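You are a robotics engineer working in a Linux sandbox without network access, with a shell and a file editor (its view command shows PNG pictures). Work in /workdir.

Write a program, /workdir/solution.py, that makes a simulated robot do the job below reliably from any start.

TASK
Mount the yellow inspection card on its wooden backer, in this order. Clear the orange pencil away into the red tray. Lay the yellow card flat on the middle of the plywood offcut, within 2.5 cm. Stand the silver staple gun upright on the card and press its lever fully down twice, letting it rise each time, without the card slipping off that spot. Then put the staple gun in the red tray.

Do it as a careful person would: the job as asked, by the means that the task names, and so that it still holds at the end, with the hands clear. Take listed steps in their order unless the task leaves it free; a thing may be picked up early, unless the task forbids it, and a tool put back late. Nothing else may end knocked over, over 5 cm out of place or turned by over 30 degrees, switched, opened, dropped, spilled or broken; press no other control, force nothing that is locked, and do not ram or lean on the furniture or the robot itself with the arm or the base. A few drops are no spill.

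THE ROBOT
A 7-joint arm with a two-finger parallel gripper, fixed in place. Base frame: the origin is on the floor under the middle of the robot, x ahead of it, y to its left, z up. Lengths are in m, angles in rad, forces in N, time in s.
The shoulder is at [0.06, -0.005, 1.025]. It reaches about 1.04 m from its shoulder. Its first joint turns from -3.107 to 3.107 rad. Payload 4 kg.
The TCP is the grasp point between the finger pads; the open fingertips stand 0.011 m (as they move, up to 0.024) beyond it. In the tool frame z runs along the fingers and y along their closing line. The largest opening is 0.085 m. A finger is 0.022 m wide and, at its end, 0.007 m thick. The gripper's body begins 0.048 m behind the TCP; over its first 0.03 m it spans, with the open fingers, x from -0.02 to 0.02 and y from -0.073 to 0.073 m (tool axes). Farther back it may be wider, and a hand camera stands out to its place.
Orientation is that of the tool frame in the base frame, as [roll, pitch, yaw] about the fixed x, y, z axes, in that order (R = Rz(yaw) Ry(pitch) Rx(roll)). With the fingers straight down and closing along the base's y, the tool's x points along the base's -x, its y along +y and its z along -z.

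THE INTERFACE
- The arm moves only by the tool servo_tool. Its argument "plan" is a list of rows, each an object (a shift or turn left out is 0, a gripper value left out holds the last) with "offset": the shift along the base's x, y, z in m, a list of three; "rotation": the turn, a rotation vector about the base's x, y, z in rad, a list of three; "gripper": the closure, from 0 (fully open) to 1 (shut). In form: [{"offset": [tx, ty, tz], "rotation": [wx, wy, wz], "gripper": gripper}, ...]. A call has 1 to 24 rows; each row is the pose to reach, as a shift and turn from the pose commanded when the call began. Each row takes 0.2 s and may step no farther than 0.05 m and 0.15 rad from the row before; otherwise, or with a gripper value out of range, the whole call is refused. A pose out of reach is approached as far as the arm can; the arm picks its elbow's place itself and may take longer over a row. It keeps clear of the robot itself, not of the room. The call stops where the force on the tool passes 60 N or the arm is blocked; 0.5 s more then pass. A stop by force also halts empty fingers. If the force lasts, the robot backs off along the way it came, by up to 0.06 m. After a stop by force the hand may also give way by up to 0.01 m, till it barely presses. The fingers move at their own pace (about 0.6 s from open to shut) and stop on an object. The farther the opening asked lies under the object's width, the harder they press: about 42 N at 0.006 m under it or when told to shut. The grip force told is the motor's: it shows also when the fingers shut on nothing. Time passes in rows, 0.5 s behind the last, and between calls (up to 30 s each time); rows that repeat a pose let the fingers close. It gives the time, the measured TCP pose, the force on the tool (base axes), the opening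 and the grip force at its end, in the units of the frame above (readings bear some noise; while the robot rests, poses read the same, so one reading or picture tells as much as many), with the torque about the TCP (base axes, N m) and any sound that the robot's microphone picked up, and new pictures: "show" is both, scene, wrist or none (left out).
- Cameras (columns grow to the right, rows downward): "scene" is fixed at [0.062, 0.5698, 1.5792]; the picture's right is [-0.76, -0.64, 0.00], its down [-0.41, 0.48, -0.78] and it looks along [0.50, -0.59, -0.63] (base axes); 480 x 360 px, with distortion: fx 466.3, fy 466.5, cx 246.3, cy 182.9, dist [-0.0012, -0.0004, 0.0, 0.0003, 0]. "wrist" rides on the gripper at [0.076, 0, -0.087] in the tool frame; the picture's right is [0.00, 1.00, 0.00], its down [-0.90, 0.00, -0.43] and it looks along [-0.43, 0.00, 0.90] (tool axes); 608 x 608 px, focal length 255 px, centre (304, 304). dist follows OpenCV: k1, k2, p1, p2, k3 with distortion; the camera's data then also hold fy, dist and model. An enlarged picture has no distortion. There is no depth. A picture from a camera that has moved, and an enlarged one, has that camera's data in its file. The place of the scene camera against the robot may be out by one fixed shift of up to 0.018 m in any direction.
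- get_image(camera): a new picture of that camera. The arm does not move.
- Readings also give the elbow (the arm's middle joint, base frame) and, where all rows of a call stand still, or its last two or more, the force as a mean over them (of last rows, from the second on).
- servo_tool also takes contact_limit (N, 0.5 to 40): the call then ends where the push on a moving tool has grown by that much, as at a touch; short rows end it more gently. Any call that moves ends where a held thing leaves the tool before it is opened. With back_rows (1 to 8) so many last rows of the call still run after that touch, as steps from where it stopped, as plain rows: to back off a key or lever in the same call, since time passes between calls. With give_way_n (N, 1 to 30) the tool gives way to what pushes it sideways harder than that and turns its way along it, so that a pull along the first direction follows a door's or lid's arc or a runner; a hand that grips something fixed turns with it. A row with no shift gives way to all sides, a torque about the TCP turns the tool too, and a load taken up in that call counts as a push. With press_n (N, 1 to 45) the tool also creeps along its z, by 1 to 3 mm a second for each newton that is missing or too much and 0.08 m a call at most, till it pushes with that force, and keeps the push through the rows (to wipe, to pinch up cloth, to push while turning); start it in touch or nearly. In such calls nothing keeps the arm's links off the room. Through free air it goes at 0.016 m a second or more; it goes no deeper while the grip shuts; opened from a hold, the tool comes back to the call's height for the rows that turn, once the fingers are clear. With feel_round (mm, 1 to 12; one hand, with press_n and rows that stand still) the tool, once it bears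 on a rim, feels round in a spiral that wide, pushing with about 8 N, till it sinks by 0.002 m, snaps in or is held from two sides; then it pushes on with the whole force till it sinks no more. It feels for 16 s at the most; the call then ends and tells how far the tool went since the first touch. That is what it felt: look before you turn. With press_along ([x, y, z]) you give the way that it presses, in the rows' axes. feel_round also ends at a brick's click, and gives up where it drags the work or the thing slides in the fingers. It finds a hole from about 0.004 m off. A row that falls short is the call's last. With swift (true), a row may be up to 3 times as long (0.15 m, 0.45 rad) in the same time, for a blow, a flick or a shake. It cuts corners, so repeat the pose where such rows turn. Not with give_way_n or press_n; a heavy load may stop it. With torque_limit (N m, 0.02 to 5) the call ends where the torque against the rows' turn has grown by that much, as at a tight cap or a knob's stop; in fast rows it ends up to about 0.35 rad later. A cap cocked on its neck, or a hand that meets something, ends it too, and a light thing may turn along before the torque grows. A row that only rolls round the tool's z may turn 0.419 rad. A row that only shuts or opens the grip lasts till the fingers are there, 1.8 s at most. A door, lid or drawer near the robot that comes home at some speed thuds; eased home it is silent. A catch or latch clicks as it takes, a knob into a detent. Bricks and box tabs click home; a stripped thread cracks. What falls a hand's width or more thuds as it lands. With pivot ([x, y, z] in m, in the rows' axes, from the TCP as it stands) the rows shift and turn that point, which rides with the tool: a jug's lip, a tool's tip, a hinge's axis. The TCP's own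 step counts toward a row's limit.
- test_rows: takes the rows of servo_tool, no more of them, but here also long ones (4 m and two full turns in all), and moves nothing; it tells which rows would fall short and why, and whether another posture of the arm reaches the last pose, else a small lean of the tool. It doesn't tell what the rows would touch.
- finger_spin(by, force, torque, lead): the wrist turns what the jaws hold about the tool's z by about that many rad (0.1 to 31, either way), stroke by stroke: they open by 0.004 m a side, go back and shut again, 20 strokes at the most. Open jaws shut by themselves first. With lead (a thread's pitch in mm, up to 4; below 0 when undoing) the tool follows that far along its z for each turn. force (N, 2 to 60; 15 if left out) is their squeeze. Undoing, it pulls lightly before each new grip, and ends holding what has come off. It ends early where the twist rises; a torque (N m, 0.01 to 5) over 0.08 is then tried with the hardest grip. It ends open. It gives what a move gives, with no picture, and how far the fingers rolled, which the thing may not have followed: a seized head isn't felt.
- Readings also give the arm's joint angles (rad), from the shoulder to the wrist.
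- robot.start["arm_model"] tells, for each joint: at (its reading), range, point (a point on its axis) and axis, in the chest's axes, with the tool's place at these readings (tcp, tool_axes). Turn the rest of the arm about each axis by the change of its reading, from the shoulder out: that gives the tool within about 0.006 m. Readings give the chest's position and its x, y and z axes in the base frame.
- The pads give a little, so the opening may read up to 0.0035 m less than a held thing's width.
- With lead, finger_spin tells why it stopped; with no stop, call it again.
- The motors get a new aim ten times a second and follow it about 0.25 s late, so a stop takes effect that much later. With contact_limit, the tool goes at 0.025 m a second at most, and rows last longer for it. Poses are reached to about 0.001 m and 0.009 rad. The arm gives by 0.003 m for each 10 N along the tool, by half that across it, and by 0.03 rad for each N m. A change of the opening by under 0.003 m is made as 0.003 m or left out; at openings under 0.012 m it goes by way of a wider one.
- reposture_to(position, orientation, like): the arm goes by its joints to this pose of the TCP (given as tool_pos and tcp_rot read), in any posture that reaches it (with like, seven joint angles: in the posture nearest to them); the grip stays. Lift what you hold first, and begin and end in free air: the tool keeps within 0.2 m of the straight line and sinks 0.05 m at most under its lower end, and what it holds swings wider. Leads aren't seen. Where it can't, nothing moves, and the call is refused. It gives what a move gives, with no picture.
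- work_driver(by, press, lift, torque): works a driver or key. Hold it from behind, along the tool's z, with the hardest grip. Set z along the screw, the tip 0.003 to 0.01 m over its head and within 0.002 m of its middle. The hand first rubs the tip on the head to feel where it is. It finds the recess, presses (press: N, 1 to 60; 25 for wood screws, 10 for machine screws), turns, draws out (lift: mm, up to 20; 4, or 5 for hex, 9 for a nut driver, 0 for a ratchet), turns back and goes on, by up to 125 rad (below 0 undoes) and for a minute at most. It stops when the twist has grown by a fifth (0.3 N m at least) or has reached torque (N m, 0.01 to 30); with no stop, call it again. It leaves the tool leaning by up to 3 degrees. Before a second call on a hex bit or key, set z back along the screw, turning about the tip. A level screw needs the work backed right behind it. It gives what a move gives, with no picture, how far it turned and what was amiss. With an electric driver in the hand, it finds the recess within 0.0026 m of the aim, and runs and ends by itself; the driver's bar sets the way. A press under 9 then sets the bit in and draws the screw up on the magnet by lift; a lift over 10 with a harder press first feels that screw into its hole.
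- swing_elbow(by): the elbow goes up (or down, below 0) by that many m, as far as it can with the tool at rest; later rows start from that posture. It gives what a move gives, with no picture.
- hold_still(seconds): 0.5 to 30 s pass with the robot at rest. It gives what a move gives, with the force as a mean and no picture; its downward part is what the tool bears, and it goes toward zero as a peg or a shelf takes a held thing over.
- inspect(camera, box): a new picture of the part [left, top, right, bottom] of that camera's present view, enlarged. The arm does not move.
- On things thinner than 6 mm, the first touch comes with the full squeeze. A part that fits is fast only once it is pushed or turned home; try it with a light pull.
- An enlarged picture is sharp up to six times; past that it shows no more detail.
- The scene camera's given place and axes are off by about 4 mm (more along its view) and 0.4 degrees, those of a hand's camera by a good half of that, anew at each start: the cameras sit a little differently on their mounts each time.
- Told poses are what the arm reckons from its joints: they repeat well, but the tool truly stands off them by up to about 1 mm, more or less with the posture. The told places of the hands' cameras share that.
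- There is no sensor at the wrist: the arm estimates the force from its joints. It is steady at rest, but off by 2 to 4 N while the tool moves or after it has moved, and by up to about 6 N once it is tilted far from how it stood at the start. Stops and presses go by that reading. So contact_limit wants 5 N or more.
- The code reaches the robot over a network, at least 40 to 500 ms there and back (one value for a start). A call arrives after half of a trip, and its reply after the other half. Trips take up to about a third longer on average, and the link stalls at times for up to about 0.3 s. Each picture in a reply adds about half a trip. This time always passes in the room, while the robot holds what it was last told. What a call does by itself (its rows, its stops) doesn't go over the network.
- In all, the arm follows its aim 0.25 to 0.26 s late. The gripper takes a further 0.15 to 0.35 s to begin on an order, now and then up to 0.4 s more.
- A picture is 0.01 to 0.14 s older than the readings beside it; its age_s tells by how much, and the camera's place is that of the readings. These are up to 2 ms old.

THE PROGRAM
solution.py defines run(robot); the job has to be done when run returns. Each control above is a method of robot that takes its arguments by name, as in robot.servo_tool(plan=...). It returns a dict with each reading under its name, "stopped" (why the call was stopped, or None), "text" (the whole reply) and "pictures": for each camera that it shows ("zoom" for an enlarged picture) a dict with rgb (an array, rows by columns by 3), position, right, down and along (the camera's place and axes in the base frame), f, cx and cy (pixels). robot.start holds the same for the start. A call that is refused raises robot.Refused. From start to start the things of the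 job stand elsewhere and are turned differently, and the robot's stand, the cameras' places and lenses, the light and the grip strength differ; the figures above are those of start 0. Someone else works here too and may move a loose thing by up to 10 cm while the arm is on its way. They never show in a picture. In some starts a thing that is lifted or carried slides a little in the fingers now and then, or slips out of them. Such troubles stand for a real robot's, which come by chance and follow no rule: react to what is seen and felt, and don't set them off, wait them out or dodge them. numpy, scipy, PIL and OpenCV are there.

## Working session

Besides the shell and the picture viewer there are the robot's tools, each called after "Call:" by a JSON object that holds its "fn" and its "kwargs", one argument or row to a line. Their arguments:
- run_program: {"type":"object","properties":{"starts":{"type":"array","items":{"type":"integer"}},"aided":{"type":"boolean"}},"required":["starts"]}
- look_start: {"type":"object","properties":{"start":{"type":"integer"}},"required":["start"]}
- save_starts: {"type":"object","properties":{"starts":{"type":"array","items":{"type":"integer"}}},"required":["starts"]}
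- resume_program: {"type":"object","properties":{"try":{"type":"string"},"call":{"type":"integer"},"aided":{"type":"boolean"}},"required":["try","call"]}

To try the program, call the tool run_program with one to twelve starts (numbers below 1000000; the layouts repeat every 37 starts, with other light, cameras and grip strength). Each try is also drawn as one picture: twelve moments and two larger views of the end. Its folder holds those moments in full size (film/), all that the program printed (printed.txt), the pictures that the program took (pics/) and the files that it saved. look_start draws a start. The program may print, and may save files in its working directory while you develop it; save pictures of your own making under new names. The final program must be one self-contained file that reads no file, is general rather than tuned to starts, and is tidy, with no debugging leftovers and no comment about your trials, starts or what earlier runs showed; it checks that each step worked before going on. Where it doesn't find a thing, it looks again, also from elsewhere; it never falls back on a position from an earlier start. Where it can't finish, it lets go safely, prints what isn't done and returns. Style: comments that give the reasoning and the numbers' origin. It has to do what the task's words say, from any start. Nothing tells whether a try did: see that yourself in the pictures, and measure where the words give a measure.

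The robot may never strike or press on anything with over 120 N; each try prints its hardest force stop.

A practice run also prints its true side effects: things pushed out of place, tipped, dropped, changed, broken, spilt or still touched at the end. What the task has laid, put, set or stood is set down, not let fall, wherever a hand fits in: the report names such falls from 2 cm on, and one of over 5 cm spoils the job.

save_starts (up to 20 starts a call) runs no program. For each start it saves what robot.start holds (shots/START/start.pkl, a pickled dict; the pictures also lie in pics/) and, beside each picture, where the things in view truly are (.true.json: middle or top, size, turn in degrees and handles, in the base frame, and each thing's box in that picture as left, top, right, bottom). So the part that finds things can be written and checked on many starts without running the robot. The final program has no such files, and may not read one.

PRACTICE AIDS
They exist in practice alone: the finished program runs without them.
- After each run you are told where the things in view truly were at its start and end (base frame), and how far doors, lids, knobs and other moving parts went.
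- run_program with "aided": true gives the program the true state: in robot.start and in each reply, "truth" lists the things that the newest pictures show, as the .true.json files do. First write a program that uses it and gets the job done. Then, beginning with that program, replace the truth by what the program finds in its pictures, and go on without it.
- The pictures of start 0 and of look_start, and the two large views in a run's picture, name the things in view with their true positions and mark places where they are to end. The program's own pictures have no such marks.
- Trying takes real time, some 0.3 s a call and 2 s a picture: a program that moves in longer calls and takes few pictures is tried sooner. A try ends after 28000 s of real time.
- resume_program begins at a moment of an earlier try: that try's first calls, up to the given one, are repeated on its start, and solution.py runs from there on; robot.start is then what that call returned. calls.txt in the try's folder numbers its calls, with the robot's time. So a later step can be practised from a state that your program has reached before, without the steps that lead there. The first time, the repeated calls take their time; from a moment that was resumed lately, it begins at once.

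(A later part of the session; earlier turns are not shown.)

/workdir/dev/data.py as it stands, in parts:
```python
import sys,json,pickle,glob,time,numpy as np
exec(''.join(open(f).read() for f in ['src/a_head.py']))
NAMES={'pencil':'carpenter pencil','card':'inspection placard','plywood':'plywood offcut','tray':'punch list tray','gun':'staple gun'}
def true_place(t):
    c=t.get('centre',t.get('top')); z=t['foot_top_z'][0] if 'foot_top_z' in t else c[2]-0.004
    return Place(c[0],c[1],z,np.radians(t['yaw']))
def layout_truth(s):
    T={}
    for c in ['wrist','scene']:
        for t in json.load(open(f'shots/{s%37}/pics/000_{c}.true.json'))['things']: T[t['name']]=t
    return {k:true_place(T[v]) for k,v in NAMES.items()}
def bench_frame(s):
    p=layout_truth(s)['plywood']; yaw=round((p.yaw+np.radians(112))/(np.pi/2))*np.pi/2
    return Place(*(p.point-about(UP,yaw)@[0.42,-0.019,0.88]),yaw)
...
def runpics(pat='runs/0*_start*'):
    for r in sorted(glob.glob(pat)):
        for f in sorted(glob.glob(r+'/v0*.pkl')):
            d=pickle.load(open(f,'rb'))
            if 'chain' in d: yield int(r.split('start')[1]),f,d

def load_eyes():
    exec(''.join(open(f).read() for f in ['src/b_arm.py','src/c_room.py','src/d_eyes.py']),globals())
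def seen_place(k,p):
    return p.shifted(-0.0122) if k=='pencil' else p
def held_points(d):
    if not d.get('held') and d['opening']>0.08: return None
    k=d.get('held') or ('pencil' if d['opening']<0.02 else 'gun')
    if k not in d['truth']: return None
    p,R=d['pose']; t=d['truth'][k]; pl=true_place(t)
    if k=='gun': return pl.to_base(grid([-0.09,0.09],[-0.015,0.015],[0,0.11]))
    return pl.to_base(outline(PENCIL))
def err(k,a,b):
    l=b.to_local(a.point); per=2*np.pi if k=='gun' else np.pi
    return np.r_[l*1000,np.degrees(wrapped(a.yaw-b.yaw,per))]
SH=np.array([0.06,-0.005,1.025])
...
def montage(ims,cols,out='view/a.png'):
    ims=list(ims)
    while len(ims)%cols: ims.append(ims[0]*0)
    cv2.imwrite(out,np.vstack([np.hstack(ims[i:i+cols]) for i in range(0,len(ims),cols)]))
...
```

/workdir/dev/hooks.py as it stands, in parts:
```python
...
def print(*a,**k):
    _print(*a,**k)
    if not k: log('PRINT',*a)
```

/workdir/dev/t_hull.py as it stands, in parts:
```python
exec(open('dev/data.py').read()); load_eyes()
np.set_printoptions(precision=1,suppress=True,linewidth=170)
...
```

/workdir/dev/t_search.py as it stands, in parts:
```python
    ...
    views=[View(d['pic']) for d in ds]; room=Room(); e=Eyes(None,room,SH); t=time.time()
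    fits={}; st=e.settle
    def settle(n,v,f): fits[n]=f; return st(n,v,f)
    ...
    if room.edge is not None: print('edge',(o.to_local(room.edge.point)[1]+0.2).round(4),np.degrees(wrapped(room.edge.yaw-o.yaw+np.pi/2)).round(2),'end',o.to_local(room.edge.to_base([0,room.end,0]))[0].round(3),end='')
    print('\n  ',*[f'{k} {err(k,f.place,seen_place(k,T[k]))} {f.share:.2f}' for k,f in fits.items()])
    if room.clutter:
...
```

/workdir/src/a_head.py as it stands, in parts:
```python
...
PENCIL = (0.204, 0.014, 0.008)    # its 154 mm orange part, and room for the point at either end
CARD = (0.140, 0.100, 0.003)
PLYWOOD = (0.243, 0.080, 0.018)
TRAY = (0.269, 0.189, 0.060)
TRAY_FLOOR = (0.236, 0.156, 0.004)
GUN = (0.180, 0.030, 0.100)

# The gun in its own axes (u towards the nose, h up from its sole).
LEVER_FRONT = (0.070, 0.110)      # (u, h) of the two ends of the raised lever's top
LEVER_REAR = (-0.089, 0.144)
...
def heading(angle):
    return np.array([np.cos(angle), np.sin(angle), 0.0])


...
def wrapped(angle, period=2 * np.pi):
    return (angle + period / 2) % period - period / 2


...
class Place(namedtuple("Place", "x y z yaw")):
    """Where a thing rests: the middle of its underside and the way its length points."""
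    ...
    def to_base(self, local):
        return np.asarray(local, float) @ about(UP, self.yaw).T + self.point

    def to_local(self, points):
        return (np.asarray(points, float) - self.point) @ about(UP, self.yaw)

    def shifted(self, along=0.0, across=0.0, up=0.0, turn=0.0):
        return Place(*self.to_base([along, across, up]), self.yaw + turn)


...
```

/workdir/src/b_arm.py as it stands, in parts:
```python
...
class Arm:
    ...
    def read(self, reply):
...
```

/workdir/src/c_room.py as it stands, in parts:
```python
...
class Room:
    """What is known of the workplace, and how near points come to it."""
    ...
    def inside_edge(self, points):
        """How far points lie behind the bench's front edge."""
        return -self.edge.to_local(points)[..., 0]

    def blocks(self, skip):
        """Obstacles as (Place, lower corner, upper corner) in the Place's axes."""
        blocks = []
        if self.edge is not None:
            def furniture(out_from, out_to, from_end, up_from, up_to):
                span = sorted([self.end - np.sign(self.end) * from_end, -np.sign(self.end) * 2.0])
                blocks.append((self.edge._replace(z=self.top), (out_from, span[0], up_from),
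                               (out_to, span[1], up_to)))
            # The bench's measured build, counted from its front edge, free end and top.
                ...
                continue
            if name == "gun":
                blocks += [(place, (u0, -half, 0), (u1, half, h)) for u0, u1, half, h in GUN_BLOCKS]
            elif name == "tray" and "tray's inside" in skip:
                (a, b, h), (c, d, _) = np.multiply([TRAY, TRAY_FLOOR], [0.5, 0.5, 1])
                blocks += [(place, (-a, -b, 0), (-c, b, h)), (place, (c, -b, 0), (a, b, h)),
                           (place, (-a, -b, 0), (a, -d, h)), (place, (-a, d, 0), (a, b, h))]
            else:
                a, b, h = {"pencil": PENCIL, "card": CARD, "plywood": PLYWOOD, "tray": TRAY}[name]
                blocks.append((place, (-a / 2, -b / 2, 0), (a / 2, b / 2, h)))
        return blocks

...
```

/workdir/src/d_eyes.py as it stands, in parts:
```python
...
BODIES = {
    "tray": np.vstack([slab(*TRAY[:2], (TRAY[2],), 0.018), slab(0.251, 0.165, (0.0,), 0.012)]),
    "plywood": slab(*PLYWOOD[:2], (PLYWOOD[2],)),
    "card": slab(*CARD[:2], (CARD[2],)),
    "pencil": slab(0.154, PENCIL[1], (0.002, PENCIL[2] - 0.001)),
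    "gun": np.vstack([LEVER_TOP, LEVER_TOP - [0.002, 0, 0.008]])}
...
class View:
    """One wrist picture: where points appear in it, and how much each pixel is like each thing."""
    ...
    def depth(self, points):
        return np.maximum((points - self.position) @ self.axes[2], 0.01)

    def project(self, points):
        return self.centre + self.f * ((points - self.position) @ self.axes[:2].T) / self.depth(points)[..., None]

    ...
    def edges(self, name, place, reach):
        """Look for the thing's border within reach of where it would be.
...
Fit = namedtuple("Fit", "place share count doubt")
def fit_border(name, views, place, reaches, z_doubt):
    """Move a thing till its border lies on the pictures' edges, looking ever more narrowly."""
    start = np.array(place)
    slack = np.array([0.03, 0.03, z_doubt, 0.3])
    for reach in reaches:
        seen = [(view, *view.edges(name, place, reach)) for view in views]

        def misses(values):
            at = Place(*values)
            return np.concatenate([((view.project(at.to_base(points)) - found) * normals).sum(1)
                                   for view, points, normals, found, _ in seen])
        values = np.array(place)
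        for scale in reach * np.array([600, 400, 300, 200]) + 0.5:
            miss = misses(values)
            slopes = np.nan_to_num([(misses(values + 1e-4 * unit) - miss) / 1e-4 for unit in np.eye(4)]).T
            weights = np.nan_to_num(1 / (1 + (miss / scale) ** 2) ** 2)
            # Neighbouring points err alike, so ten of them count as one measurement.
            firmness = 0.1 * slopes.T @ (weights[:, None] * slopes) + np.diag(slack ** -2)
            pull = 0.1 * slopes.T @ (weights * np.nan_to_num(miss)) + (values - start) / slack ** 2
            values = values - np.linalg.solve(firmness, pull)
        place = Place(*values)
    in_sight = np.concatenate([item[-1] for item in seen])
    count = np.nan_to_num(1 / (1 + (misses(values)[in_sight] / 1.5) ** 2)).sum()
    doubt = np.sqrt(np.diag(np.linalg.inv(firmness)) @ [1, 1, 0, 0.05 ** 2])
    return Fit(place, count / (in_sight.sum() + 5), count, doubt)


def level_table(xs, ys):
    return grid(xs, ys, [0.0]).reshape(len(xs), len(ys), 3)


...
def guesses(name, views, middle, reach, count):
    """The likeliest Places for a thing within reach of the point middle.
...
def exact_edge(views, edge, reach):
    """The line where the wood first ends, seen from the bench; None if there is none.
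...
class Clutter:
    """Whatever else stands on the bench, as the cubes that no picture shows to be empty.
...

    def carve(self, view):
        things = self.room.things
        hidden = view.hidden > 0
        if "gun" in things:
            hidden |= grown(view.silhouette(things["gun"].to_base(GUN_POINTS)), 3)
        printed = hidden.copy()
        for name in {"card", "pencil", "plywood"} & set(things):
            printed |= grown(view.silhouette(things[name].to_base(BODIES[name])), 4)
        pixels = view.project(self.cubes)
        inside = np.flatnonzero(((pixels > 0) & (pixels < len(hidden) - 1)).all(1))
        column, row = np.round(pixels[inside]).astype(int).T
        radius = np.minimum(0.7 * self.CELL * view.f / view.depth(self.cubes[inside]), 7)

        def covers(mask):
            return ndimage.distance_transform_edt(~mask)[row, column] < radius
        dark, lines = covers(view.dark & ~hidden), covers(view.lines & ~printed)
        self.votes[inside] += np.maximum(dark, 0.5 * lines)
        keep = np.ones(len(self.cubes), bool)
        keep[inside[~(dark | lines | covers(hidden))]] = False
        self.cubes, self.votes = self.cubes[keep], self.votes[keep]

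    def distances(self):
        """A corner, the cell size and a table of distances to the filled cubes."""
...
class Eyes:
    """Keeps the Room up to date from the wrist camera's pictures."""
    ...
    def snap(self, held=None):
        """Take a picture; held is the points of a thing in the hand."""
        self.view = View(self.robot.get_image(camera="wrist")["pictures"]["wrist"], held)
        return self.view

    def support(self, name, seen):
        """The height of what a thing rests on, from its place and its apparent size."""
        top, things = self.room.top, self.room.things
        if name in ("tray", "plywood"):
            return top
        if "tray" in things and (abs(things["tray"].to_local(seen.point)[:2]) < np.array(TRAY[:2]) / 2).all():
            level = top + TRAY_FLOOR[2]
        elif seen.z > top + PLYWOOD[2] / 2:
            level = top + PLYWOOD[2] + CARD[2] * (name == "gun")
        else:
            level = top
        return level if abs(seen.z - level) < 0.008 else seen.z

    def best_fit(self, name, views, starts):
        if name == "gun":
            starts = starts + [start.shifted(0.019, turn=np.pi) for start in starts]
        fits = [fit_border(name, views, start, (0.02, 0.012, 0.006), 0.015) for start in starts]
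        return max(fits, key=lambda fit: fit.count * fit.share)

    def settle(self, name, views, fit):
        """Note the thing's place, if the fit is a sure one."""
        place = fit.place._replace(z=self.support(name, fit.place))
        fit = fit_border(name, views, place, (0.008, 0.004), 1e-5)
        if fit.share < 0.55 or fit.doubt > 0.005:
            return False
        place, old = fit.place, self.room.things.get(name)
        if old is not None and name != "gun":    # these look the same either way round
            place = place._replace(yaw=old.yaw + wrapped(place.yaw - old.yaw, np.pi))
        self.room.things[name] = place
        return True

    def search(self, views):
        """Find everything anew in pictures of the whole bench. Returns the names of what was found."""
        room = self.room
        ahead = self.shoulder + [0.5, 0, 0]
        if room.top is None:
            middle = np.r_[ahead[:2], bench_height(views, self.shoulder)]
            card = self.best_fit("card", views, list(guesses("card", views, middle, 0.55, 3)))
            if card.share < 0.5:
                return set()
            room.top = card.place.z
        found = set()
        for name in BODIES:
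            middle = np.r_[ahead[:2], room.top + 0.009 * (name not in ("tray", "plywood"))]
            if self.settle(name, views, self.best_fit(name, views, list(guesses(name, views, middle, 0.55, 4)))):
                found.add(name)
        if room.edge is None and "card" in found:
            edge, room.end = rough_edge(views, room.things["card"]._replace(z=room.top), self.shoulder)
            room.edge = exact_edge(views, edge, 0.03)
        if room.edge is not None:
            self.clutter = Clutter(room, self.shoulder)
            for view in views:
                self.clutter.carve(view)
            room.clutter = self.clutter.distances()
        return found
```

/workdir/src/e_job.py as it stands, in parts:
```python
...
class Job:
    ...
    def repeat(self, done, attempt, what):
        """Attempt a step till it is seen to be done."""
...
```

```bash
cd /workdir && python3 - <<'E'
s=open('src/d_eyes.py').read()
s=s.replace('''        if room.edge is not None:
            self.clutter = Clutter(room, self.shoulder)
            for view in views:
                self.clutter.carve(view)
            room.clutter = self.clutter.distances()
        return found
''','''        if room.edge is not None:
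            self.clutter = Clutter(room, self.shoulder)
            self.clutter.carve(*views)
        return found

    def look(self, *names, held=None):
        """Take a picture. True if it shows all these things, within 0.15 m of their known places."""
        views = [self.snap(held)]
        missed = False
        for name, known in list(self.room.things.items()):
            if name in names:
                starts = [known, *guesses(name, views, known.point, 0.15, 3)]
                missed |= not self.settle(name, views, self.best_fit(name, views, starts))
        if held is None:
            self.clutter.carve(*views)
        return not missed

    def felt(self, name, z):
        """A touch showed at which height a thing rests; that beats the camera's estimate."""
        room = self.room
        error = z + 0.001 - room.things[name].z     # the arm gives by 1 mm at a touch
        room.top += error
        room.edge = room.edge.shifted(up=error)
        for name, place in room.things.items():
            room.things[name] = place.shifted(up=error)

    def measure_edge(self):
        """Correct the bench's edge from the newest picture, taken close to it."""
        self.room.edge = exact_edge([self.view], self.room.edge, 0.012) or self.room.edge


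''')
old=s[s.index('    def carve(self, view):'):s.index('        things = self.room.things\n        hidden = view.hidden > 0')]
s=s.replace(old,'''    def carve(self, *views):
        for view in views:
            self.see_through(view)
        self.room.clutter = self.distances()

    def see_through(self, view):
''')
open('src/d_eyes.py','w').write(s)
E
cat > dev/t_look.py <<'E'
exec(open('dev/data.py').read()); load_eyes()
np.set_printoptions(precision=1,suppress=True,linewidth=170)
class C:
    def carve(s,*v): pass
rng=np.random.default_rng(0)
for s,f,d in runpics(sys.argv[1]):
    if not d['tag']: continue
    room=Room(); room.top=0.88; o=bench_frame(s); room.edge=Place(*o.to_base([0.7,-0.2,0.88]),o.yaw-np.pi/2); room.end=-0.4
    T=layout_truth(s); T.update({k:true_place(t) for k,t in d['truth'].items()}); T={k:seen_place(k,p) for k,p in T.items()}
    e=Eyes(None,room,SH); e.clutter=C(); v=View(d['pic'],held_points(d)); e.snap=lambda h:v; e.view=v
    out=[]
    for mode in (0,1):
        room.things.update(T)
        if mode:
            for k in d['tag']: room.things[k]=T[k].shifted(*(rng.uniform(0.02,0.1)*heading(rng.uniform(0,7))),turn=rng.uniform(-.4,.4))
        t=time.time(); ok=e.look(*d['tag']); t=time.time()-t
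        out.append(f"{'ok  ' if ok else 'MISS'} "+' '.join(f'{k} {err(k,room.things[k],T[k])}' for k in d['tag']))
    ed=''
    if 'card' in d['tag'] and d['opening']>0.08:
        room.edge=room.edge.shifted(0.004,turn=0.005); x=exact_edge([v],room.edge,0.012)
        if x: 
            along=x.to_local(T['card'].point)[1]; ed=f'edge {(o.to_local(x.to_base([0,along,0]))[1]+0.2)*1000:.1f} {np.degrees(wrapped(x.yaw-o.yaw+np.pi/2)):.1f} cam {room.inside_edge(v.position):.2f}'
        else: ed=f'edge none cam {room.inside_edge(v.position):.2f}'
    print(f[5:].replace('start',''),d['held'] or '',*out,ed,f'{t:.2f}s',sep=' | ')
E
python3 dev/t_look.py 'runs/010*' 2>&1 | head -120
```

```text
010_21/v007.pkl |  | ok   pencil [-1.3  2.1  0.   0.1] | ok   pencil [-1.3  2.1  0.   0.1] |  | 0.12s
010_21/v008.pkl |  | ok   tray [ 2.1  0.6  0.  -0. ] | ok   tray [ 2.1  0.6  0.  -0. ] |  | 0.22s
010_21/v009.pkl |  | ok   pencil [-1.2  2.1  0.  -0.1] | ok   pencil [-1.2  2.1  0.  -0.1] |  | 0.11s
010_21/v010.pkl | pencil | ok   tray [ 2.  -0.5  0.   0.2] | ok   tray [ 2.  -0.5  0.   0.2] |  | 0.29s
010_21/v011.pkl |  | ok   pencil [-1.7  0.1 -0.   0.4] | ok   pencil [-1.7  0.1 -0.   0.4] |  | 0.11s
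010_21/v012.pkl |  | ok   card [ 1.7 -0.7  0.   0.1] | ok   card [ 1.7 -0.7  0.   0.1] | edge -0.7 0.1 cam 0.06 | 0.19s
010_21/v013.pkl |  | ok   plywood [-1.4  1.4 -0.  -0.2] | ok   plywood [-1.4  1.4 -0.  -0.2] |  | 0.16s
010_21/v014.pkl |  | ok   card [ 1.4 -0.8 -0.   0.2] | ok   card [ 1.4 -0.8 -0.   0.2] | edge -0.5 0.1 cam 0.07 | 0.14s
010_21/v015.pkl |  | ok   card [ 0.1 -0.8  0.   0.1] | ok   card [ 0.1 -0.8  0.   0.1] | edge -0.1 0.3 cam 0.00 | 0.14s
010_21/v016.pkl |  | ok   card [ 1.2 -0.3  0.   0.2] | ok   card [ 1.2 -0.3  0.   0.2] | edge -0.9 0.0 cam 0.02 | 0.17s
010_21/v017.pkl |  | ok   card [1.4 0.1 0.  0. ] | ok   card [1.4 0.1 0.  0. ] | edge 2.7 0.1 cam 0.18 | 0.15s
010_21/v018.pkl |  | ok   plywood [-2.   0.8 -0.  -0.2] card [ 1.5 -0.4  0.  -0. ] | ok   plywood [-2.   0.8 -0.  -0.2] card [ 1.5 -0.4  0.  -0. ] | edge 2.7 0.1 cam 0.19 | 0.31s
010_21/v019.pkl |  | ok   gun [-0.   1.7  0.   0.2] | ok   gun [-0.   1.7  0.   0.2] |  | 0.15s
010_21/v020.pkl |  | ok   gun [-1.1  1.7  0.   0.2] | ok   gun [-1.1  1.7  0.   0.2] |  | 0.15s
010_21/v021.pkl | gun | MISS card [0. 0. 0. 0.] | MISS card [-1.8 91.2  0.   5.6] |  | 0.19s
010_21/v022.pkl |  | ok   gun [-0.1  2.4 -0.   0.1] | ok   gun [-0.1  2.4 -0.   0.1] |  | 0.17s
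010_21/v023.pkl |  | ok   gun [ 0.8  0.4  0.  -0.1] | ok   gun [ 0.8  0.4  0.  -0.1] |  | 0.23s
010_21/v024.pkl |  | ok   gun [-0.  -0.2  0.   0.2] | ok   gun [-0.  -0.2  0.   0.2] |  | 0.16s
010_21/v025.pkl |  | ok   gun [ 0.3 -0.4  0.   0. ] | ok   gun [ 0.3 -0.4  0.   0. ] |  | 0.15s
010_21/v026.pkl |  | ok   gun [ 0.1 -0.4  0.   0.1] | ok   gun [ 0.1 -0.4  0.   0.1] |  | 0.14s
010_21/v027.pkl |  | ok   tray [1.4 1.5 0.  0.2] pencil [-1.2 -1.9  0.   0.2] | ok   tray [1.4 1.5 0.  0.2] pencil [-1.2 -1.9  0.   0.2] |  | 0.34s
010_21/v028.pkl |  | ok   gun [-0.8  1.9  0.   0.3] | ok   gun [-0.8  1.9  0.   0.3] |  | 0.19s
010_21/v029.pkl | gun | ok   tray [ 1.9 -0.9  0.   0.2] | ok   tray [ 1.9 -0.9  0.   0.2] |  | 0.28s
010_21/v030.pkl |  | ok   gun [-1.5 -0.8  0.  -0. ] | ok   gun [-1.4 -0.8  0.  -0. ] |  | 0.19s
010_28/v007.pkl |  | ok   pencil [ 0.2  0.4 -0.   0.1] | ok   pencil [ 0.2  0.4 -0.   0.1] |  | 0.13s
010_28/v008.pkl |  | ok   tray [-1.3 -0.7 -0.   0.2] | ok   tray [-1.3 -0.7 -0.   0.2] |  | 0.26s
010_28/v009.pkl |  | ok   pencil [ 0.9 -1.6 -0.  -0. ] | ok   pencil [ 0.9 -1.6 -0.  -0. ] |  | 0.14s
010_28/v010.pkl | pencil | ok   tray [-2.   0.9  0.   0.2] | ok   tray [-2.   0.9  0.   0.2] |  | 0.26s
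010_28/v011.pkl |  | ok   pencil [ 1.2 -0.3  0.   0. ] | ok   pencil [ 1.2 -0.3  0.   0. ] |  | 0.12s
010_28/v012.pkl |  | ok   card [-0.3 -0.7 -0.   0.1] | ok   card [-0.3 -0.7 -0.   0.1] | edge 0.1 0.1 cam 0.08 | 0.16s
010_28/v013.pkl |  | ok   plywood [ 0.3  0.4 -0.  -0.2] | ok   plywood [ 0.3  0.4 -0.  -0.2] |  | 0.19s
010_28/v014.pkl |  | ok   card [-0.2 -0.7 -0.   0. ] | ok   card [-0.2 -0.7 -0.   0. ] | edge 0.1 0.1 cam 0.08 | 0.20s
010_28/v015.pkl |  | ok   card [-2.1 -1.2 -0.   0. ] | ok   card [-2.1 -1.2 -0.   0. ] | edge -0.5 0.3 cam 0.01 | 0.21s
010_28/v016.pkl |  | ok   card [-1.7 -1.2 -0.   0.4] | ok   card [-1.7 -1.2 -0.   0.4] | edge -0.9 0.0 cam 0.05 | 0.21s
010_28/v017.pkl |  | ok   card [-2.5 -1.  -0.   0.4] | ok   card [-2.5 -1.  -0.   0.4] | edge -3.2 0.5 cam -0.03 | 0.22s
010_28/v018.pkl |  | ok   card [-2.5 -1.3 -0.   0.3] | ok   card [-2.5 -1.3 -0.   0.3] | edge 0.0 0.0 cam 0.04 | 0.21s
010_28/v019.pkl |  | ok   card [-1.5  2.8  0.   0.2] | ok   card [-1.5  2.8  0.   0.2] | edge 1.8 0.0 cam 0.18 | 0.21s
010_28/v020.pkl |  | ok   plywood [ 0.2 -2.2 -0.  -0.2] card [-1.5  2.5  0.   0.2] | ok   plywood [ 0.2 -2.2 -0.  -0.2] card [-1.5  2.5  0.   0.2] | edge 0.8 0.0 cam 0.19 | 0.45s
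010_28/v021.pkl |  | ok   card [-2.   1.   0.   0.2] | ok   card [-2.   1.   0.   0.2] | edge none cam 0.11 | 0.21s
010_28/v022.pkl |  | ok   card [-1.6 -0.4  0.   0.2] | ok   card [-1.6 -0.4  0.   0.2] | edge none cam 0.19 | 0.21s
010_28/v023.pkl |  | ok   plywood [ 0.9  0.  -0.  -0.2] card [-1.8 -0.5  0.   0.2] | ok   plywood [ 0.9  0.  -0.  -0.2] card [-1.8 -0.5  0.   0.2] | edge none cam 0.19 | 0.43s
010_28/v024.pkl |  | ok   gun [ 2.3 -0.7  0.  -0.1] | ok   gun [ 2.3 -0.7  0.  -0.1] |  | 0.22s
010_28/v025.pkl |  | ok   gun [ 2.4 -1.3  0.  -0.2] | ok   gun [ 2.4 -1.3  0.  -0.2] |  | 0.20s
010_28/v026.pkl | gun | ok   card [-2.4  1.  -0.   0.3] | ok   card [-2.4  1.  -0.   0.3] |  | 0.21s
010_28/v027.pkl |  | ok   gun [ 1.8 -1.4  0.   0.5] | ok   gun [ 1.8 -1.4  0.   0.5] |  | 0.21s
010_28/v028.pkl |  | ok   gun [ 1.9 -1.4  0.   0.4] | ok   gun [ 1.9 -1.4  0.   0.4] |  | 0.21s
010_28/v029.pkl |  | ok   gun [ 2.2 -1.9  0.   0.3] | ok   gun [ 2.2 -1.9  0.   0.3] |  | 0.22s
010_28/v030.pkl |  | ok   gun [ 2.1 -1.7  0.   0.3] | ok   gun [ 2.1 -1.7  0.   0.3] |  | 0.17s
010_28/v031.pkl |  | ok   gun [ 2.2 -1.9  0.   0.1] | ok   gun [ 2.2 -1.9  0.   0.1] |  | 0.21s
010_28/v032.pkl |  | ok   tray [-0.5  1.8  0.   0.2] pencil [ 0.1 -1.   0.   0.1] | ok   tray [-0.5  1.8  0.   0.2] pencil [ 0.1 -1.   0.   0.1] |  | 0.47s
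010_28/v033.pkl |  | ok   gun [ 2.4 -1.6  0.  -0. ] | ok   gun [ 2.4 -1.6  0.  -0. ] |  | 0.21s
010_28/v034.pkl | gun | ok   tray [-2.   0.8  0.   0.2] | ok   tray [-2.   0.8  0.   0.2] |  | 0.30s
010_28/v035.pkl |  | ok   gun [ 1.7 -1.3  0.   0. ] | ok   gun [ 1.7 -1.3  0.   0. ] |  | 0.21s
010_5/v007.pkl |  | ok   pencil [ 0.8 -1.6 -0.  -0.3] | ok   pencil [ 0.8 -1.6 -0.  -0.3] |  | 0.16s
010_5/v008.pkl |  | ok   tray [-1.3 -1.6 -0.   0.1] | ok   tray [-1.3 -1.6 -0.   0.1] |  | 0.29s
010_5/v009.pkl |  | ok   pencil [ 2.7 -0.5 -0.  -0.2] | ok   pencil [ 2.7 -0.5 -0.  -0.2] |  | 0.16s
010_5/v010.pkl | pencil | ok   tray [ 1.9 -1.3 -0.  -0. ] | ok   tray [ 1.9 -1.3 -0.  -0. ] |  | 0.31s
010_5/v011.pkl |  | ok   pencil [-0.1 -1.3 -0.  -0.5] | ok   pencil [-0.1 -1.3 -0.  -0.5] |  | 0.15s
010_5/v012.pkl |  | ok   card [-1.4 -2.   0.  -0.4] | ok   card [-1.4 -2.   0.  -0.4] | edge -1.7 -0.4 cam 0.05 | 0.18s
010_5/v013.pkl |  | ok   plywood [ 2.7  0.3 -0.  -0.7] | ok   plywood [ 2.7  0.3 -0.  -0.7] |  | 0.23s
010_5/v014.pkl |  | ok   card [-1.4 -1.9  0.  -0.3] | ok   card [-1.4 -1.9  0.  -0.3] | edge -1.7 -0.3 cam 0.05 | 0.17s
010_5/v015.pkl |  | ok   card [-2.1 -0.1 -0.  -0.3] | ok   card [-2.1 -0.1 -0.  -0.3] | edge 1.1 -0.2 cam 0.05 | 0.21s
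010_5/v016.pkl |  | ok   card [-1.7 -0.7  0.  -0.3] | ok   card [-1.7 -0.7  0.  -0.3] | edge 0.1 -0.2 cam 0.02 | 0.20s
010_5/v017.pkl |  | ok   card [-2.4 -0.7  0.  -0.7] | ok   card [-2.4 -0.7  0.  -0.7] | edge -1.1 -0.4 cam 0.18 | 0.18s
010_5/v018.pkl |  | ok   plywood [ 2.8  0.7 -0.  -0.7] card [-2.4 -1.   0.  -0.7] | ok   plywood [ 2.8  0.7 -0.  -0.7] card [-2.4 -1.   0.  -0.7] | edge -0.9 -0.2 cam 0.19 | 0.38s
010_5/v019.pkl |  | ok   card [-2.6 -0.5 -0.  -0.8] | ok   card [-2.6 -0.5 -0.  -0.8] | edge -3.0 -0.4 cam 0.26 | 0.18s
010_5/v020.pkl |  | ok   card [-2.1 -0.7  0.   0.3] | ok   card [-2.1 -0.7  0.   0.3] | edge -0.5 -0.5 cam 0.18 | 0.19s
010_5/v021.pkl |  | ok   plywood [ 2.9 -0.3 -0.  -0.6] card [-2.3 -0.8  0.   0.3] | ok   plywood [ 2.9 -0.3 -0.  -0.6] card [-2.3 -0.8  0.   0.3] | edge -0.4 -0.5 cam 0.18 | 0.36s
010_5/v022.pkl |  | ok   gun [-1.6  2.   0.  -0.1] | ok   gun [-1.6  2.   0.  -0.1] |  | 0.19s
010_5/v023.pkl |  | ok   gun [-3.1  1.3 -0.  -0. ] | ok   gun [-3.1  1.3 -0.  -0. ] |  | 0.18s
010_5/v024.pkl | gun | ok   card [-2.8 -0.8  0.   0.3] | ok   card [-2.8 -0.8  0.   0.3] |  | 0.19s
010_5/v025.pkl |  | ok   gun [-1.6  1.9 -0.  -0. ] | ok   gun [-1.6  1.9 -0.  -0. ] |  | 0.18s
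010_5/v026.pkl |  | ok   gun [-2.   0.6 -0.  -0.1] | ok   gun [-2.   0.6 -0.  -0.1] |  | 0.24s
010_5/v027.pkl |  | ok   gun [-1.7  0.8 -0.  -0.1] | ok   gun [-1.7  0.8 -0.  -0.1] |  | 0.25s
010_5/v028.pkl |  | ok   gun [-1.8  0.3 -0.   0.2] | ok   gun [-1.8  0.3 -0.   0.2] |  | 0.24s
010_5/v029.pkl |  | ok   gun [-2.   0.3 -0.  -0.8] | ok   gun [-2.   0.3 -0.  -0.8] |  | 0.25s
010_5/v030.pkl |  | ok   tray [ 0.6 -2.3 -0.   0.1] pencil [-0.1 -1.4 -0.  -0.6] | ok   tray [ 0.6 -2.3 -0.   0.1] pencil [-0.1 -1.4 -0.  -0.6] |  | 0.55s
010_5/v031.pkl |  | ok   gun [-10.4   0.2  -0.   -0.6] | ok   gun [-10.3   0.2  -0.   -0.6] |  | 0.22s
010_5/v032.pkl | gun | ok   tray [ 1.7 -1.3  0.   0.1] | ok   tray [ 1.7 -1.3  0.   0.1] |  | 0.25s
010_5/v033.pkl |  | ok   gun [-0.8  2.4  0.  -0.1] | ok   gun [-0.8  2.4  0.  -0.1] |  | 0.16s
```

```bash
cd /workdir && cat >> dev/data.py <<'E'
def draw_fit(v,k,place,reach=0.004,im=None):
    im=np.ascontiguousarray(v.rgb.astype(np.uint8)[...,::-1]) if im is None else im
    pts,n,found,ins=v.edges(k,place,reach); px=v.project(place.to_base(pts))
    for p,q,i in zip(px,found,ins):
        cv2.circle(im,tuple(np.int32(np.round(p))),1,(255,0,0) if i else (255,0,255),-1)
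        if np.isfinite(q).all(): cv2.circle(im,tuple(np.int32(np.round(q))),1,(0,255,0),-1)
    return im
E
cat > /tmp/a.py <<'E'
exec(open('dev/data.py').read()); load_eyes()
ims=[]
for f,k in (('runs/010_start5/v031.pkl','gun'),('runs/010_start21/v021.pkl','card')):
    d=pickle.load(open(f,'rb')); v=View(d['pic'],held_points(d)); T=true_place(d['truth'][k])
    ft=fit_border(k,[v],T,(0.02,0.012,0.006),0.015); print(ft,err(k,ft.place,T))
    ims.append(draw_fit(v,k,ft.place)); ims.append(cv2.cvtColor(np.uint8(np.nan_to_num(v.like[k],nan=0.3)*255),cv2.COLOR_GRAY2BGR))
montage(ims,2)
E
python3 /tmp/a.py
```

```text
Fit(place=Place(x=np.float64(0.4149795416662352), y=np.float64(-0.039288466624575795), z=np.float64(0.8987751077623943), yaw=np.float64(1.1943435538588714)), share=np.float64(0.7714241583676068), count=np.float64(80.99953662859872), doubt=np.float64(0.0008858494236574917)) [-2.50216721  0.13256683 -2.22489224 -0.56915508]
Fit(place=Place(x=np.float64(0.483), y=np.float64(0.084), z=np.float64(0.898), yaw=np.float64(-0.3839724354387525)), share=np.float64(0.0), count=np.float64(0.0), doubt=np.float64(0.045)) [0. 0. 0. 0.]
```

View /workdir/view/a.png

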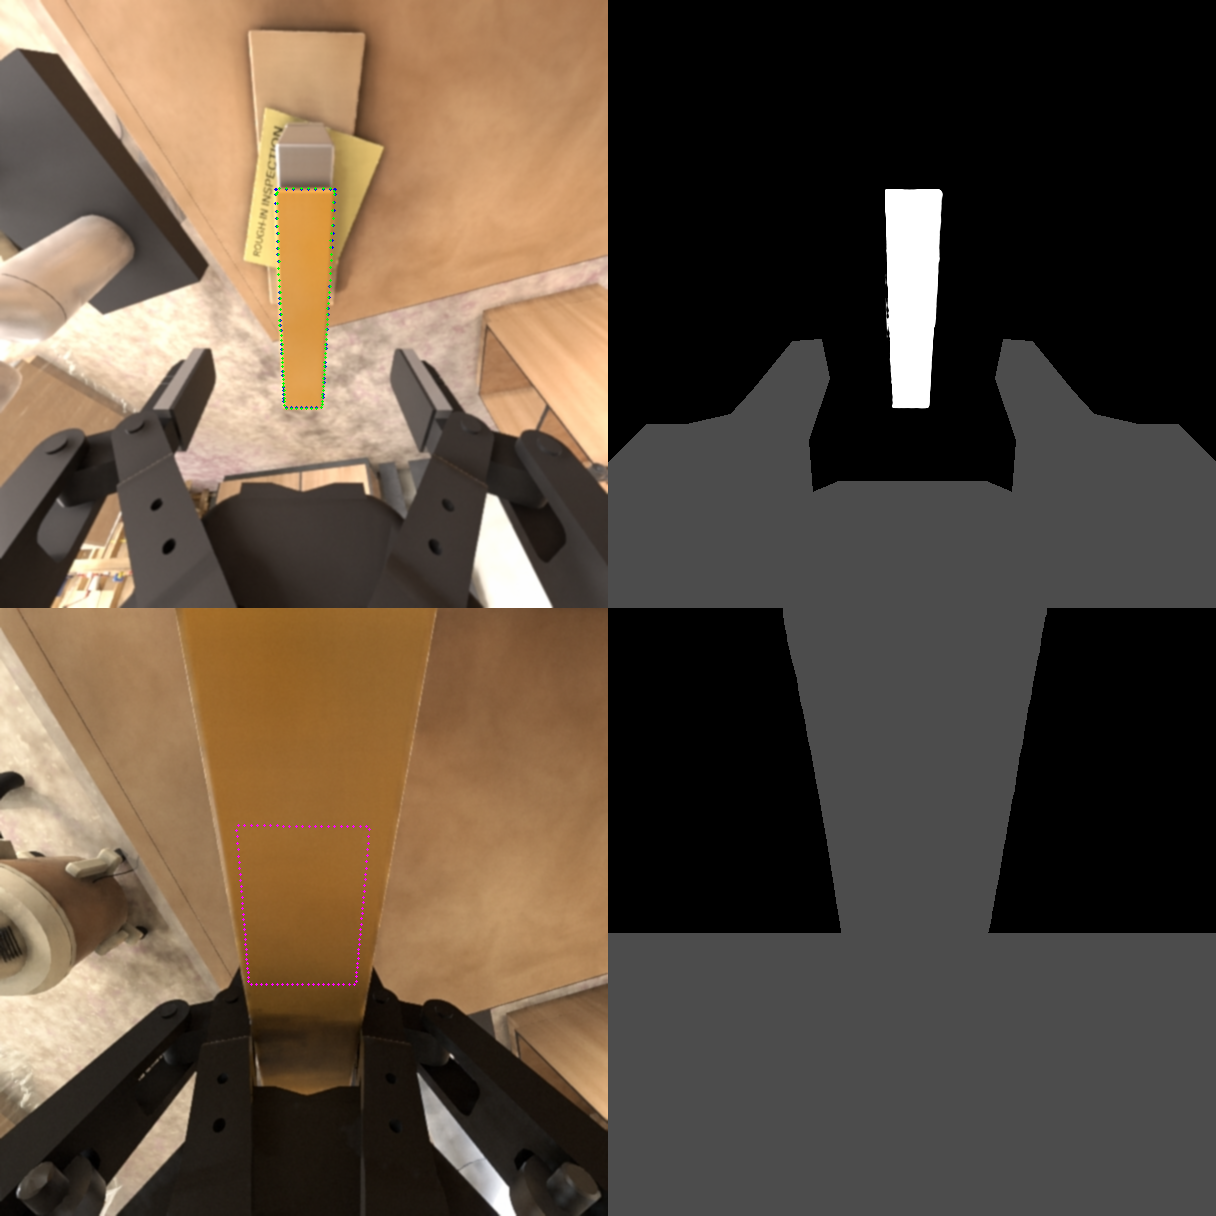

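```bash
cd /workdir && cat > /tmp/a.py <<'E'
exec(open('dev/data.py').read()); load_eyes()
np.set_printoptions(precision=1,suppress=True,linewidth=170)
f,k='runs/010_start5/v031.pkl','gun'
d=pickle.load(open(f,'rb')); v=View(d['pic'],held_points(d)); T=true_place(d['truth'][k])
st=[T,*guesses(k,[v],T.point,0.15,3)]; st+= [s.shifted(0.019,turn=np.pi) for s in st]
for s in st:
    ft=fit_border(k,[v],s,(0.02,0.012,0.006),0.015); print(err(k,s,T),err(k,ft.place,T),round(ft.share,2),round(ft.count))
    f2=fit_border(k,[v],ft.place._replace(z=T.z),(0.008,0.004),1e-5); print('    ',err(k,f2.place,T),round(f2.share,2),round(f2.count),f2.doubt)
E
python3 /tmp/a.py
```

```text
[0. 0. 0. 0.] [-2.5  0.1 -2.2 -0.6] 0.77 81
     [-1.5  0.2 -0.  -0.6] 0.69 73 0.0007851629292759809
[-11.1   1.1   0.    1. ] [-2.6  0.1 -2.3 -0.6] 0.77 81
     [-1.5  0.2 -0.  -0.6] 0.69 73 0.0007851654680880553
[-38.1   1.5   0.    1. ] [-36.3   0.4   1.9  -0.6] 0.64 67
     [-34.7   0.3   0.   -0.6] 0.65 68 0.0026735091109551705
[15.8  0.7  0.   1. ] [-8.6  0.1 -4.3 -0.5] 0.82 86
     [-10.4   0.2  -0.   -0.6] 0.65 68 0.0013009294289942081
[  19.   -0.    0. -180.] [ 23.5  -1.1  -5.5 177.3] 0.31 32
     [ 26.8  -1.5  -0.  176.8] 0.33 34 0.015344853125822486
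[   7.9    1.4    0.  -179. ] [  13.7    0.2   -6.7 -177.8] 0.36 38
     [  20.6    1.1   -0.  -177.6] 0.35 36 0.015381772765070733
[ -19.1    1.8    0.  -179. ] [ -14.9    0.7    1.1 -177.9] 0.52 55
     [ -15.3    0.6    0.  -177.9] 0.52 54 0.0007583280207572378
[  34.8    1.     0.  -179. ] [  41.5    0.6   -7.8 -177.8] 0.32 29
     [  43.9    1.6   -0.  -177.5] 0.35 33 0.014811836366608117
```

```bash
cd /workdir && python3 - <<'E'
s=open('src/d_eyes.py').read()
old=s[s.index("    in_sight = np.concatenate([item[-1] for item in seen])"):s.index("def level_table")]
s=s.replace(old,'''    points, in_sight = (np.concatenate([item[i] for item in seen]) for i in (1, 4))
    # The short ends alone fix the place lengthwise, so their few points count for more.
    size = np.ptp(BODIES[name], axis=0)[:2]
    at_end = np.argmax(abs(points[:, :2] - BODIES[name][:, :2].mean(0)) / size, axis=1) == 0
    worth = in_sight * np.where(at_end, np.sqrt(size[0] / size[1]), 1)
    leeway = np.repeat([1 + 0.0008 * view.f / view.depth(place.to_base(BODIES[name])).mean()
                        for view in views], 100)
    count = worth @ np.nan_to_num(1 / (1 + (misses(values) / leeway) ** 2))
    doubt = np.sqrt(np.diag(np.linalg.inv(firmness)) @ [1, 1, 0, 0.05 ** 2])
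    return Fit(place, count / (worth.sum() + 5), count, doubt)


''')
old=s[s.index("    def support(self"):s.index("        place, old = fit.place, self.room.things.get(name)")]
s=s.replace(old,'''    def support(self, name, seen):
        """The height of what a thing rests on. Its apparent size has to agree within 8 mm."""
        room = self.room
        if name in ("tray", "plywood"):
            return room.top
        level = room.top
        if room.over("tray", seen.point):
            level += TRAY_FLOOR[2]
        elif room.over("plywood", seen.point):
            level += PLYWOOD[2] + CARD[2] * (name == "gun")
        return level if abs(seen.z - level) < 0.008 else seen.z

    def find(self, name, views, starts):
        """Fit the thing from each start and note its place, if the best fit is a sure one."""
        if name == "gun":
            starts = starts + [start.shifted(LEVER_FRONT[0] + LEVER_REAR[0], turn=np.pi) for start in starts]
        fits = []
        for start in starts:
            place = fit_border(name, views, start, (0.02, 0.012, 0.006), 0.015).place
            fits.append(fit_border(name, views, place._replace(z=self.support(name, place)), (0.008, 0.004), 1e-5))
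        fit = max(fits, key=lambda fit: fit.count * fit.share)
        if fit.share < 0.55 or fit.doubt > 0.005:
            return False
''')
old=s[s.index("            card = self.best_fit("):s.index('        if room.edge is None and "card" in found')]
s=s.replace(old,'''            card = max((fit_border("card", views, start, (0.02, 0.012, 0.006), 0.015)
                        for start in guesses("card", views, middle, 0.55, 3)), key=lambda fit: fit.count)
            if card.share < 0.5:
                return set()
            room.top = card.place.z
        found = set()
        for name in BODIES:
            middle = np.r_[ahead[:2], room.top + 0.009 * (name not in ("tray", "plywood"))]
            if self.find(name, views, list(guesses(name, views, middle, 0.55, 4))):
                found.add(name)
''')
s=s.replace('''                starts = [known, *guesses(name, views, known.point, 0.15, 3)]
                missed |= not self.settle(name, views, self.best_fit(name, views, starts))
''','''                missed |= not self.find(name, views, [known, *guesses(name, views, known.point, 0.15, 3)])
''')
open('src/d_eyes.py','w').write(s)
s=open('src/c_room.py').read()
s=s.replace('''    def blocks(self, skip):''','''    def over(self, name, points):
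        """Whether all these points lie over a thing."""
        return name in self.things and bool(
            (abs(self.things[name].to_local(points)[..., :2]) < np.divide(SIZES[name][:2], 2)).all())

    def blocks(self, skip):''')
s=s.replace('''{"pencil": PENCIL, "card": CARD, "plywood": PLYWOOD, "tray": TRAY}[name]''','SIZES[name]')
open('src/c_room.py','w').write(s)
s=open('src/a_head.py').read()
s=s.replace('''GUN = (0.180, 0.030, 0.100)
''','''GUN = (0.180, 0.030, 0.100)
SIZES = {"pencil": PENCIL, "card": CARD, "plywood": PLYWOOD, "tray": TRAY, "gun": GUN}
''')
open('src/a_head.py','w').write(s)
E
cat > dev/t_look.py <<'E'
exec(open('dev/data.py').read()); load_eyes()
np.set_printoptions(precision=1,suppress=True,linewidth=170)
class C:
    def carve(s,*v): pass
rng=np.random.default_rng(0); FITS=[]; _fb=fit_border
def fit_border(n,v,p,r,z):
    f=_fb(n,v,p,r,z)
    if z<1e-3: FITS.append(f)
    return f
S={}
for s,f,d in runpics(sys.argv[1]):
    if not d['tag'] or f[5:8]<'007': continue
    room=Room(); room.top=0.88; o=bench_frame(s)
    T=layout_truth(s); T.update({k:true_place(t) for k,t in d['truth'].items()}); T={k:seen_place(k,p) for k,p in T.items()}
    e=Eyes(None,room,SH); e.clutter=C(); v=View(d['pic'],held_points(d)); e.snap=lambda h:v; e.view=v
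    for k in d['tag']:
      for mode in (0,1):
        room.things.update(T); FITS.clear()
        if mode: room.things[k]=T[k].shifted(*(rng.uniform(0.02,0.1)*heading(rng.uniform(0,7))),turn=rng.uniform(-.4,.4))
        ok=e.look(k); E=err(k,room.things[k],T[k])
        good=[x.share for x in FITS if abs(err(k,x.place,T[k])).max()<6]; bad=[x.share for x in FITS if abs(err(k,x.place,T[k])).max()>=8 and x.doubt<0.005]
        g,b=max(good+[0]),max(bad+[0]); S.setdefault(k,[]).append((g,b,*E))
        if not ok or abs(E).max()>5 or g<0.68 or b>g-0.1: print(f[5:].replace('start',''),d['held'] or '',mode,k,ok,E,f'{g:.2f} {b:.2f}')
for k,v in S.items(): v=np.array(v); print(k,len(v),'good',np.percentile(v[:,0],[0,5,50])*100,'bad',np.percentile(v[:,1],[50,95,100])*100,'err',np.percentile(abs(v[:,2:]),95,axis=0))
E
python3 dev/t_look.py 'runs/0[01]*' 2>&1 | tail -60; sed -i 's/^    fits={}; st=e.settle/    fits={}/; /def settle(n,v,f)/d; /e.settle=settle/d' dev/t_search.py; sed -i "s/\*\[f'{k} {err(k,f.place,seen_place(k,T\[k\]))} {f.share:.2f}' for k,f in fits.items()\]/*[f'{k} {err(k,f,seen_place(k,T[k]))}' for k,f in room.things.items()]/" dev/t_search.py; python3 dev/t_search.py 'runs/011*'
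```

```text
Traceback (most recent call last):
  File "/workdir/dev/t_look.py", line 23, in <module>
    if not ok or abs(E).max()>5 or g<0.68 or b>g-0.1: print(f[5:].replace('start',''),d['held'] or '',mode,k,ok,E,f'{g:.2f} {b:.2f}')
                                                                                      ~^^^^^^^^
KeyError: 'held'
runs/011_start21 top 2.9 missing set() 6.4s edge 0.0003 -0.06 end 0.309
   tray [ 2.5 -1.3  2.9  0.3] plywood [-1.6  3.1  2.9 -0.7] card [2.8 0.2 2.9 0.1] pencil [-0.8  3.2  2.9  0. ] gun [-0.9  2.2  2.9  0. ]
runs/011_start28 top 0.1 missing set() 5.7s edge -0.0005 -0.07 end 0.296
   tray [0.2 0.3 0.1 0.2] plywood [ 0.8 -0.9  0.1 -0.5] card [-2.1 -0.5  0.1  0.2] pencil [ 0.9 -1.3  0.1 -0.1] gun [ 0.9 -0.1  0.1  0. ]
runs/011_start36 top 0.3 missing set() 5.1s edge 0.0035 0.21 end 0.307
   tray [ 0.7 -4.7  0.3 -0.1] plywood [-3.8  0.5  0.3  0. ] card [1.6 2.5 0.3 0.1] pencil [-2.9  2.1  0.3  0.5] gun [-3.9  0.1  0.3  0.6]
runs/011_start38 top -0.4 missing set() 5.3s edge 0.0016 0.28 end 0.313
   tray [-2.3 -0.1 -0.4 -0.3] plywood [-2.1  1.9 -0.4 -0.5] card [ 3.4  1.6 -0.4 -0. ] pencil [-1.6  2.4 -0.4  0.3] gun [ 2.2 -2.1 -0.4 -0.4]
runs/011_start51 top 1.6 missing set() 5.3s edge -0.0038 -0.21 end 0.3
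   tray [-1.   1.9  1.6  0.2] plywood [ 1.7  1.6  1.6 -0.4] card [ 1.3 -3.8  1.6 -0.2] pencil [2.4 1.4 1.6 0.2] gun [-1.6 -2.   1.6  0.3]
runs/011_start66 top 5.3 missing set() 5.6s edge 0.0024 0.34 end 0.291
   tray [-1.6  2.3  5.3  0.4] plywood [-1.2  0.3  5.3 -0. ] card [2.  2.4 5.3 0.1] pencil [-1.   0.7  5.3  0.5] gun [-1.1  0.8  5.3  0.4]
runs/011_start67 top 3.7 missing set() 5.9s edge 0.002 0.0 end 0.299
   tray [-3.8  0.2  3.7  0.2] plywood [-0.3 -2.4  3.7 -0.3] card [-3.8  1.   3.7 -0.2] pencil [-1.  -2.2  3.7  0.2] gun [ 2.9  0.5  3.7 -0. ]
runs/011_start9 top -0.1 missing set() 5.3s edge -0.0001 -0.56 end 0.284
   tray [-4.4 -0.6 -0.1  0.1] plywood [-0.1 -2.6 -0.1 -0. ] card [-4.2  2.8 -0.1  0.1] pencil [-0.5 -2.7 -0.1  0.4] gun [-2.4 -1.8 -0.1  0.2]
```

```bash
cd /workdir && sed -i "s/d\['held'\] or ''/d.get('held') or ''/" dev/t_look.py && python3 dev/t_look.py 'runs/0[01]*' 2>&1 | tail -60
```

```text
007_13/v007.pkl  0 tray True [ 2.3  1.5 -0.  -0.1] 0.86 0.84
007_13/v025.pkl  0 card True [ 0.  -1.4 -0.  -0.2] 0.68 0.00
007_13/v025.pkl  1 card True [ 0.  -1.4 -0.  -0.2] 0.68 0.00
009_1/v005.pkl  0 tray True [ 0.5  4.8 -0.  -0.4] 0.59 0.00
009_1/v005.pkl  1 tray True [ 3.7  4.7 -0.   0.1] 0.59 0.00
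009_1/v007.pkl  0 tray True [38.7 42.2 -0.  89.6] 0.83 0.86
009_1/v007.pkl  1 tray True [38.7 42.2 -0.  89.6] 0.83 0.86
009_1/v027.pkl  0 tray True [ 5.1  2.3 -0.   0.6] 0.62 0.38
009_1/v027.pkl  1 tray True [ 5.1  2.3 -0.   0.6] 0.62 0.38
009_1/v027.pkl  0 pencil True [-4.4  1.2 -8.4 -0.3] 0.79 0.80
009_36/v007.pkl  0 tray True [-3.6 -1.6  0.  -0.4] 0.81 0.72
009_36/v024.pkl  0 card False [0. 0. 0. 0.] 0.70 0.00
009_36/v024.pkl  1 card False [-66.8 -23.2   0.  -15.4] 0.70 0.00
009_36/v032.pkl  0 tray False [0. 0. 0. 0.] 0.82 0.48
009_36/v032.pkl  1 tray False [ 68.3 -72.4   0.   -0.7] 0.82 0.47
009_9/v007.pkl  0 tray True [-3.   0.5 -0.  -0.1] 0.83 0.83
009_9/v018.pkl  0 plywood True [ 5.  -0.5 -0.  -0.3] 0.81 0.36
009_9/v018.pkl  1 plywood True [ 5.  -0.5 -0.  -0.3] 0.81 0.57
009_9/v023.pkl  0 gun True [ 5.4 -0.5 -0.  -0.1] 0.90 0.47
009_9/v023.pkl  1 gun True [ 5.4 -0.5 -0.  -0.1] 0.89 0.47
009_9/v024.pkl  0 card False [0. 0. 0. 0.] 0.00 0.00
009_9/v024.pkl  1 card False [ 10.9 -28.1   0.  -10.1] 0.00 0.00
010_21/v010.pkl pencil 0 tray True [ 2.  -0.5  0.   0.2] 0.80 0.87
010_21/v010.pkl pencil 1 tray True [ 2.  -0.5  0.   0.2] 0.80 0.87
010_21/v021.pkl gun 0 card False [0. 0. 0. 0.] 0.00 0.00
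010_21/v021.pkl gun 1 card False [ 80.6 -46.5   0.  -14.7] 0.00 0.00
010_28/v009.pkl  0 pencil True [ 0.9 -1.6 -0.  -0. ] 0.90 0.84
010_28/v009.pkl  1 pencil True [ 0.9 -1.6 -0.  -0. ] 0.90 0.84
010_28/v010.pkl pencil 0 tray True [-2.   0.9  0.   0.2] 0.88 0.85
010_28/v010.pkl pencil 1 tray True [-2.   0.9  0.   0.2] 0.88 0.85
010_5/v010.pkl pencil 1 tray False [ 73.2 -37.1   0.  -11. ] 0.00 0.46
010_5/v031.pkl  1 gun True [-9.9  0.2 -0.  -0.7] 0.00 0.60
011_66/v006.pkl  0 tray True [-1.3  4.7  0.   0.2] 0.59 0.33
011_66/v006.pkl  1 tray True [-1.3  4.7  0.   0.2] 0.59 0.33
011_66/v007.pkl  0 gun True [-32.8   2.1  13.1 178.8] 0.72 0.74
011_66/v007.pkl  1 gun True [-32.8   2.1  13.1 178.8] 0.72 0.74
pencil 56 good [78.1 78.7 93.2] bad [57.7 84.2 84.4] err [4.2 3.5 0.  0.5]
tray 72 good [ 0.  59.1 86.6] bad [46.  85.4 86.8] err [20.2 19.3  0.   0.6]
card 132 good [ 0.  69.6 93. ] bad [ 0.  45.6 50.6] err [3.9 2.5 0.  0.7]
plywood 38 good [72.7 76.7 83.3] bad [35.1 57.4 59. ] err [4.8 2.4 0.  0.7]
gun 142 good [ 0.  82.8 90.7] bad [58.5 69.7 76. ] err [4.1 3.  0.  0.7]
```

```bash
cd /workdir && cat > /tmp/a.py <<'E'
exec(open('dev/data.py').read()); load_eyes()
np.set_printoptions(precision=1,suppress=True,linewidth=170)
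ims=[]
for f,k in (('runs/009_start1/v005.pkl','tray'),('runs/011_start66/v006.pkl','tray'),('runs/009_start1/v007.pkl','tray'),('runs/009_start36/v032.pkl','tray')):
    d=pickle.load(open(f,'rb')); v=View(d['pic'],held_points(d)); T=true_place(d['truth'][k])
    for zd in (0.015,1e-5):
        ft=fit_border(k,[v],T,(0.02,0.012,0.006,0.004),zd); print(f,ft[1:],err(k,ft.place,T))
    ims.append(draw_fit(v,k,ft.place,0.008))
montage(ims,2)
E
python3 /tmp/a.py
```

```text
runs/009_start1/v005.pkl (np.float64(0.9227150887752645), np.float64(104.4100135645351), np.float64(0.0006435912486999913)) [ 1.9  2.9 -2.8 -0.3]
runs/009_start1/v005.pkl (np.float64(0.5779271971434682), np.float64(65.39546955188023), np.float64(0.0008690328435236913)) [ 3.6  5.  -0.  -0.3]
runs/011_start66/v006.pkl (np.float64(0.9375357934809365), np.float64(106.08705342026036), np.float64(0.0009351153248636909)) [-1.2  2.3  5.7  0.2]
runs/011_start66/v006.pkl (np.float64(0.5998687332139745), np.float64(67.87826852917783), np.float64(0.0012277315274251814)) [-1.3  4.8  0.   0.2]
runs/009_start1/v007.pkl (np.float64(0.8659394717052465), np.float64(35.76409309450075), np.float64(0.0007684077158393398)) [-1.2  1.1 -2.  -0.4]
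runs/009_start1/v007.pkl (np.float64(0.8269562213978712), np.float64(33.32709293969298), np.float64(0.0008642518185311924)) [-1.6  2.4 -0.  -0.4]
runs/009_start36/v032.pkl (np.float64(0.8770791153690604), np.float64(40.34563930697678), np.float64(0.030006921536747697)) [ 0.   1.9 -0.6 -0.4]
runs/009_start36/v032.pkl (np.float64(0.817094716121782), np.float64(37.58635694160197), np.float64(0.03000759077521148)) [ 0.   2.1 -0.  -0.7]
```

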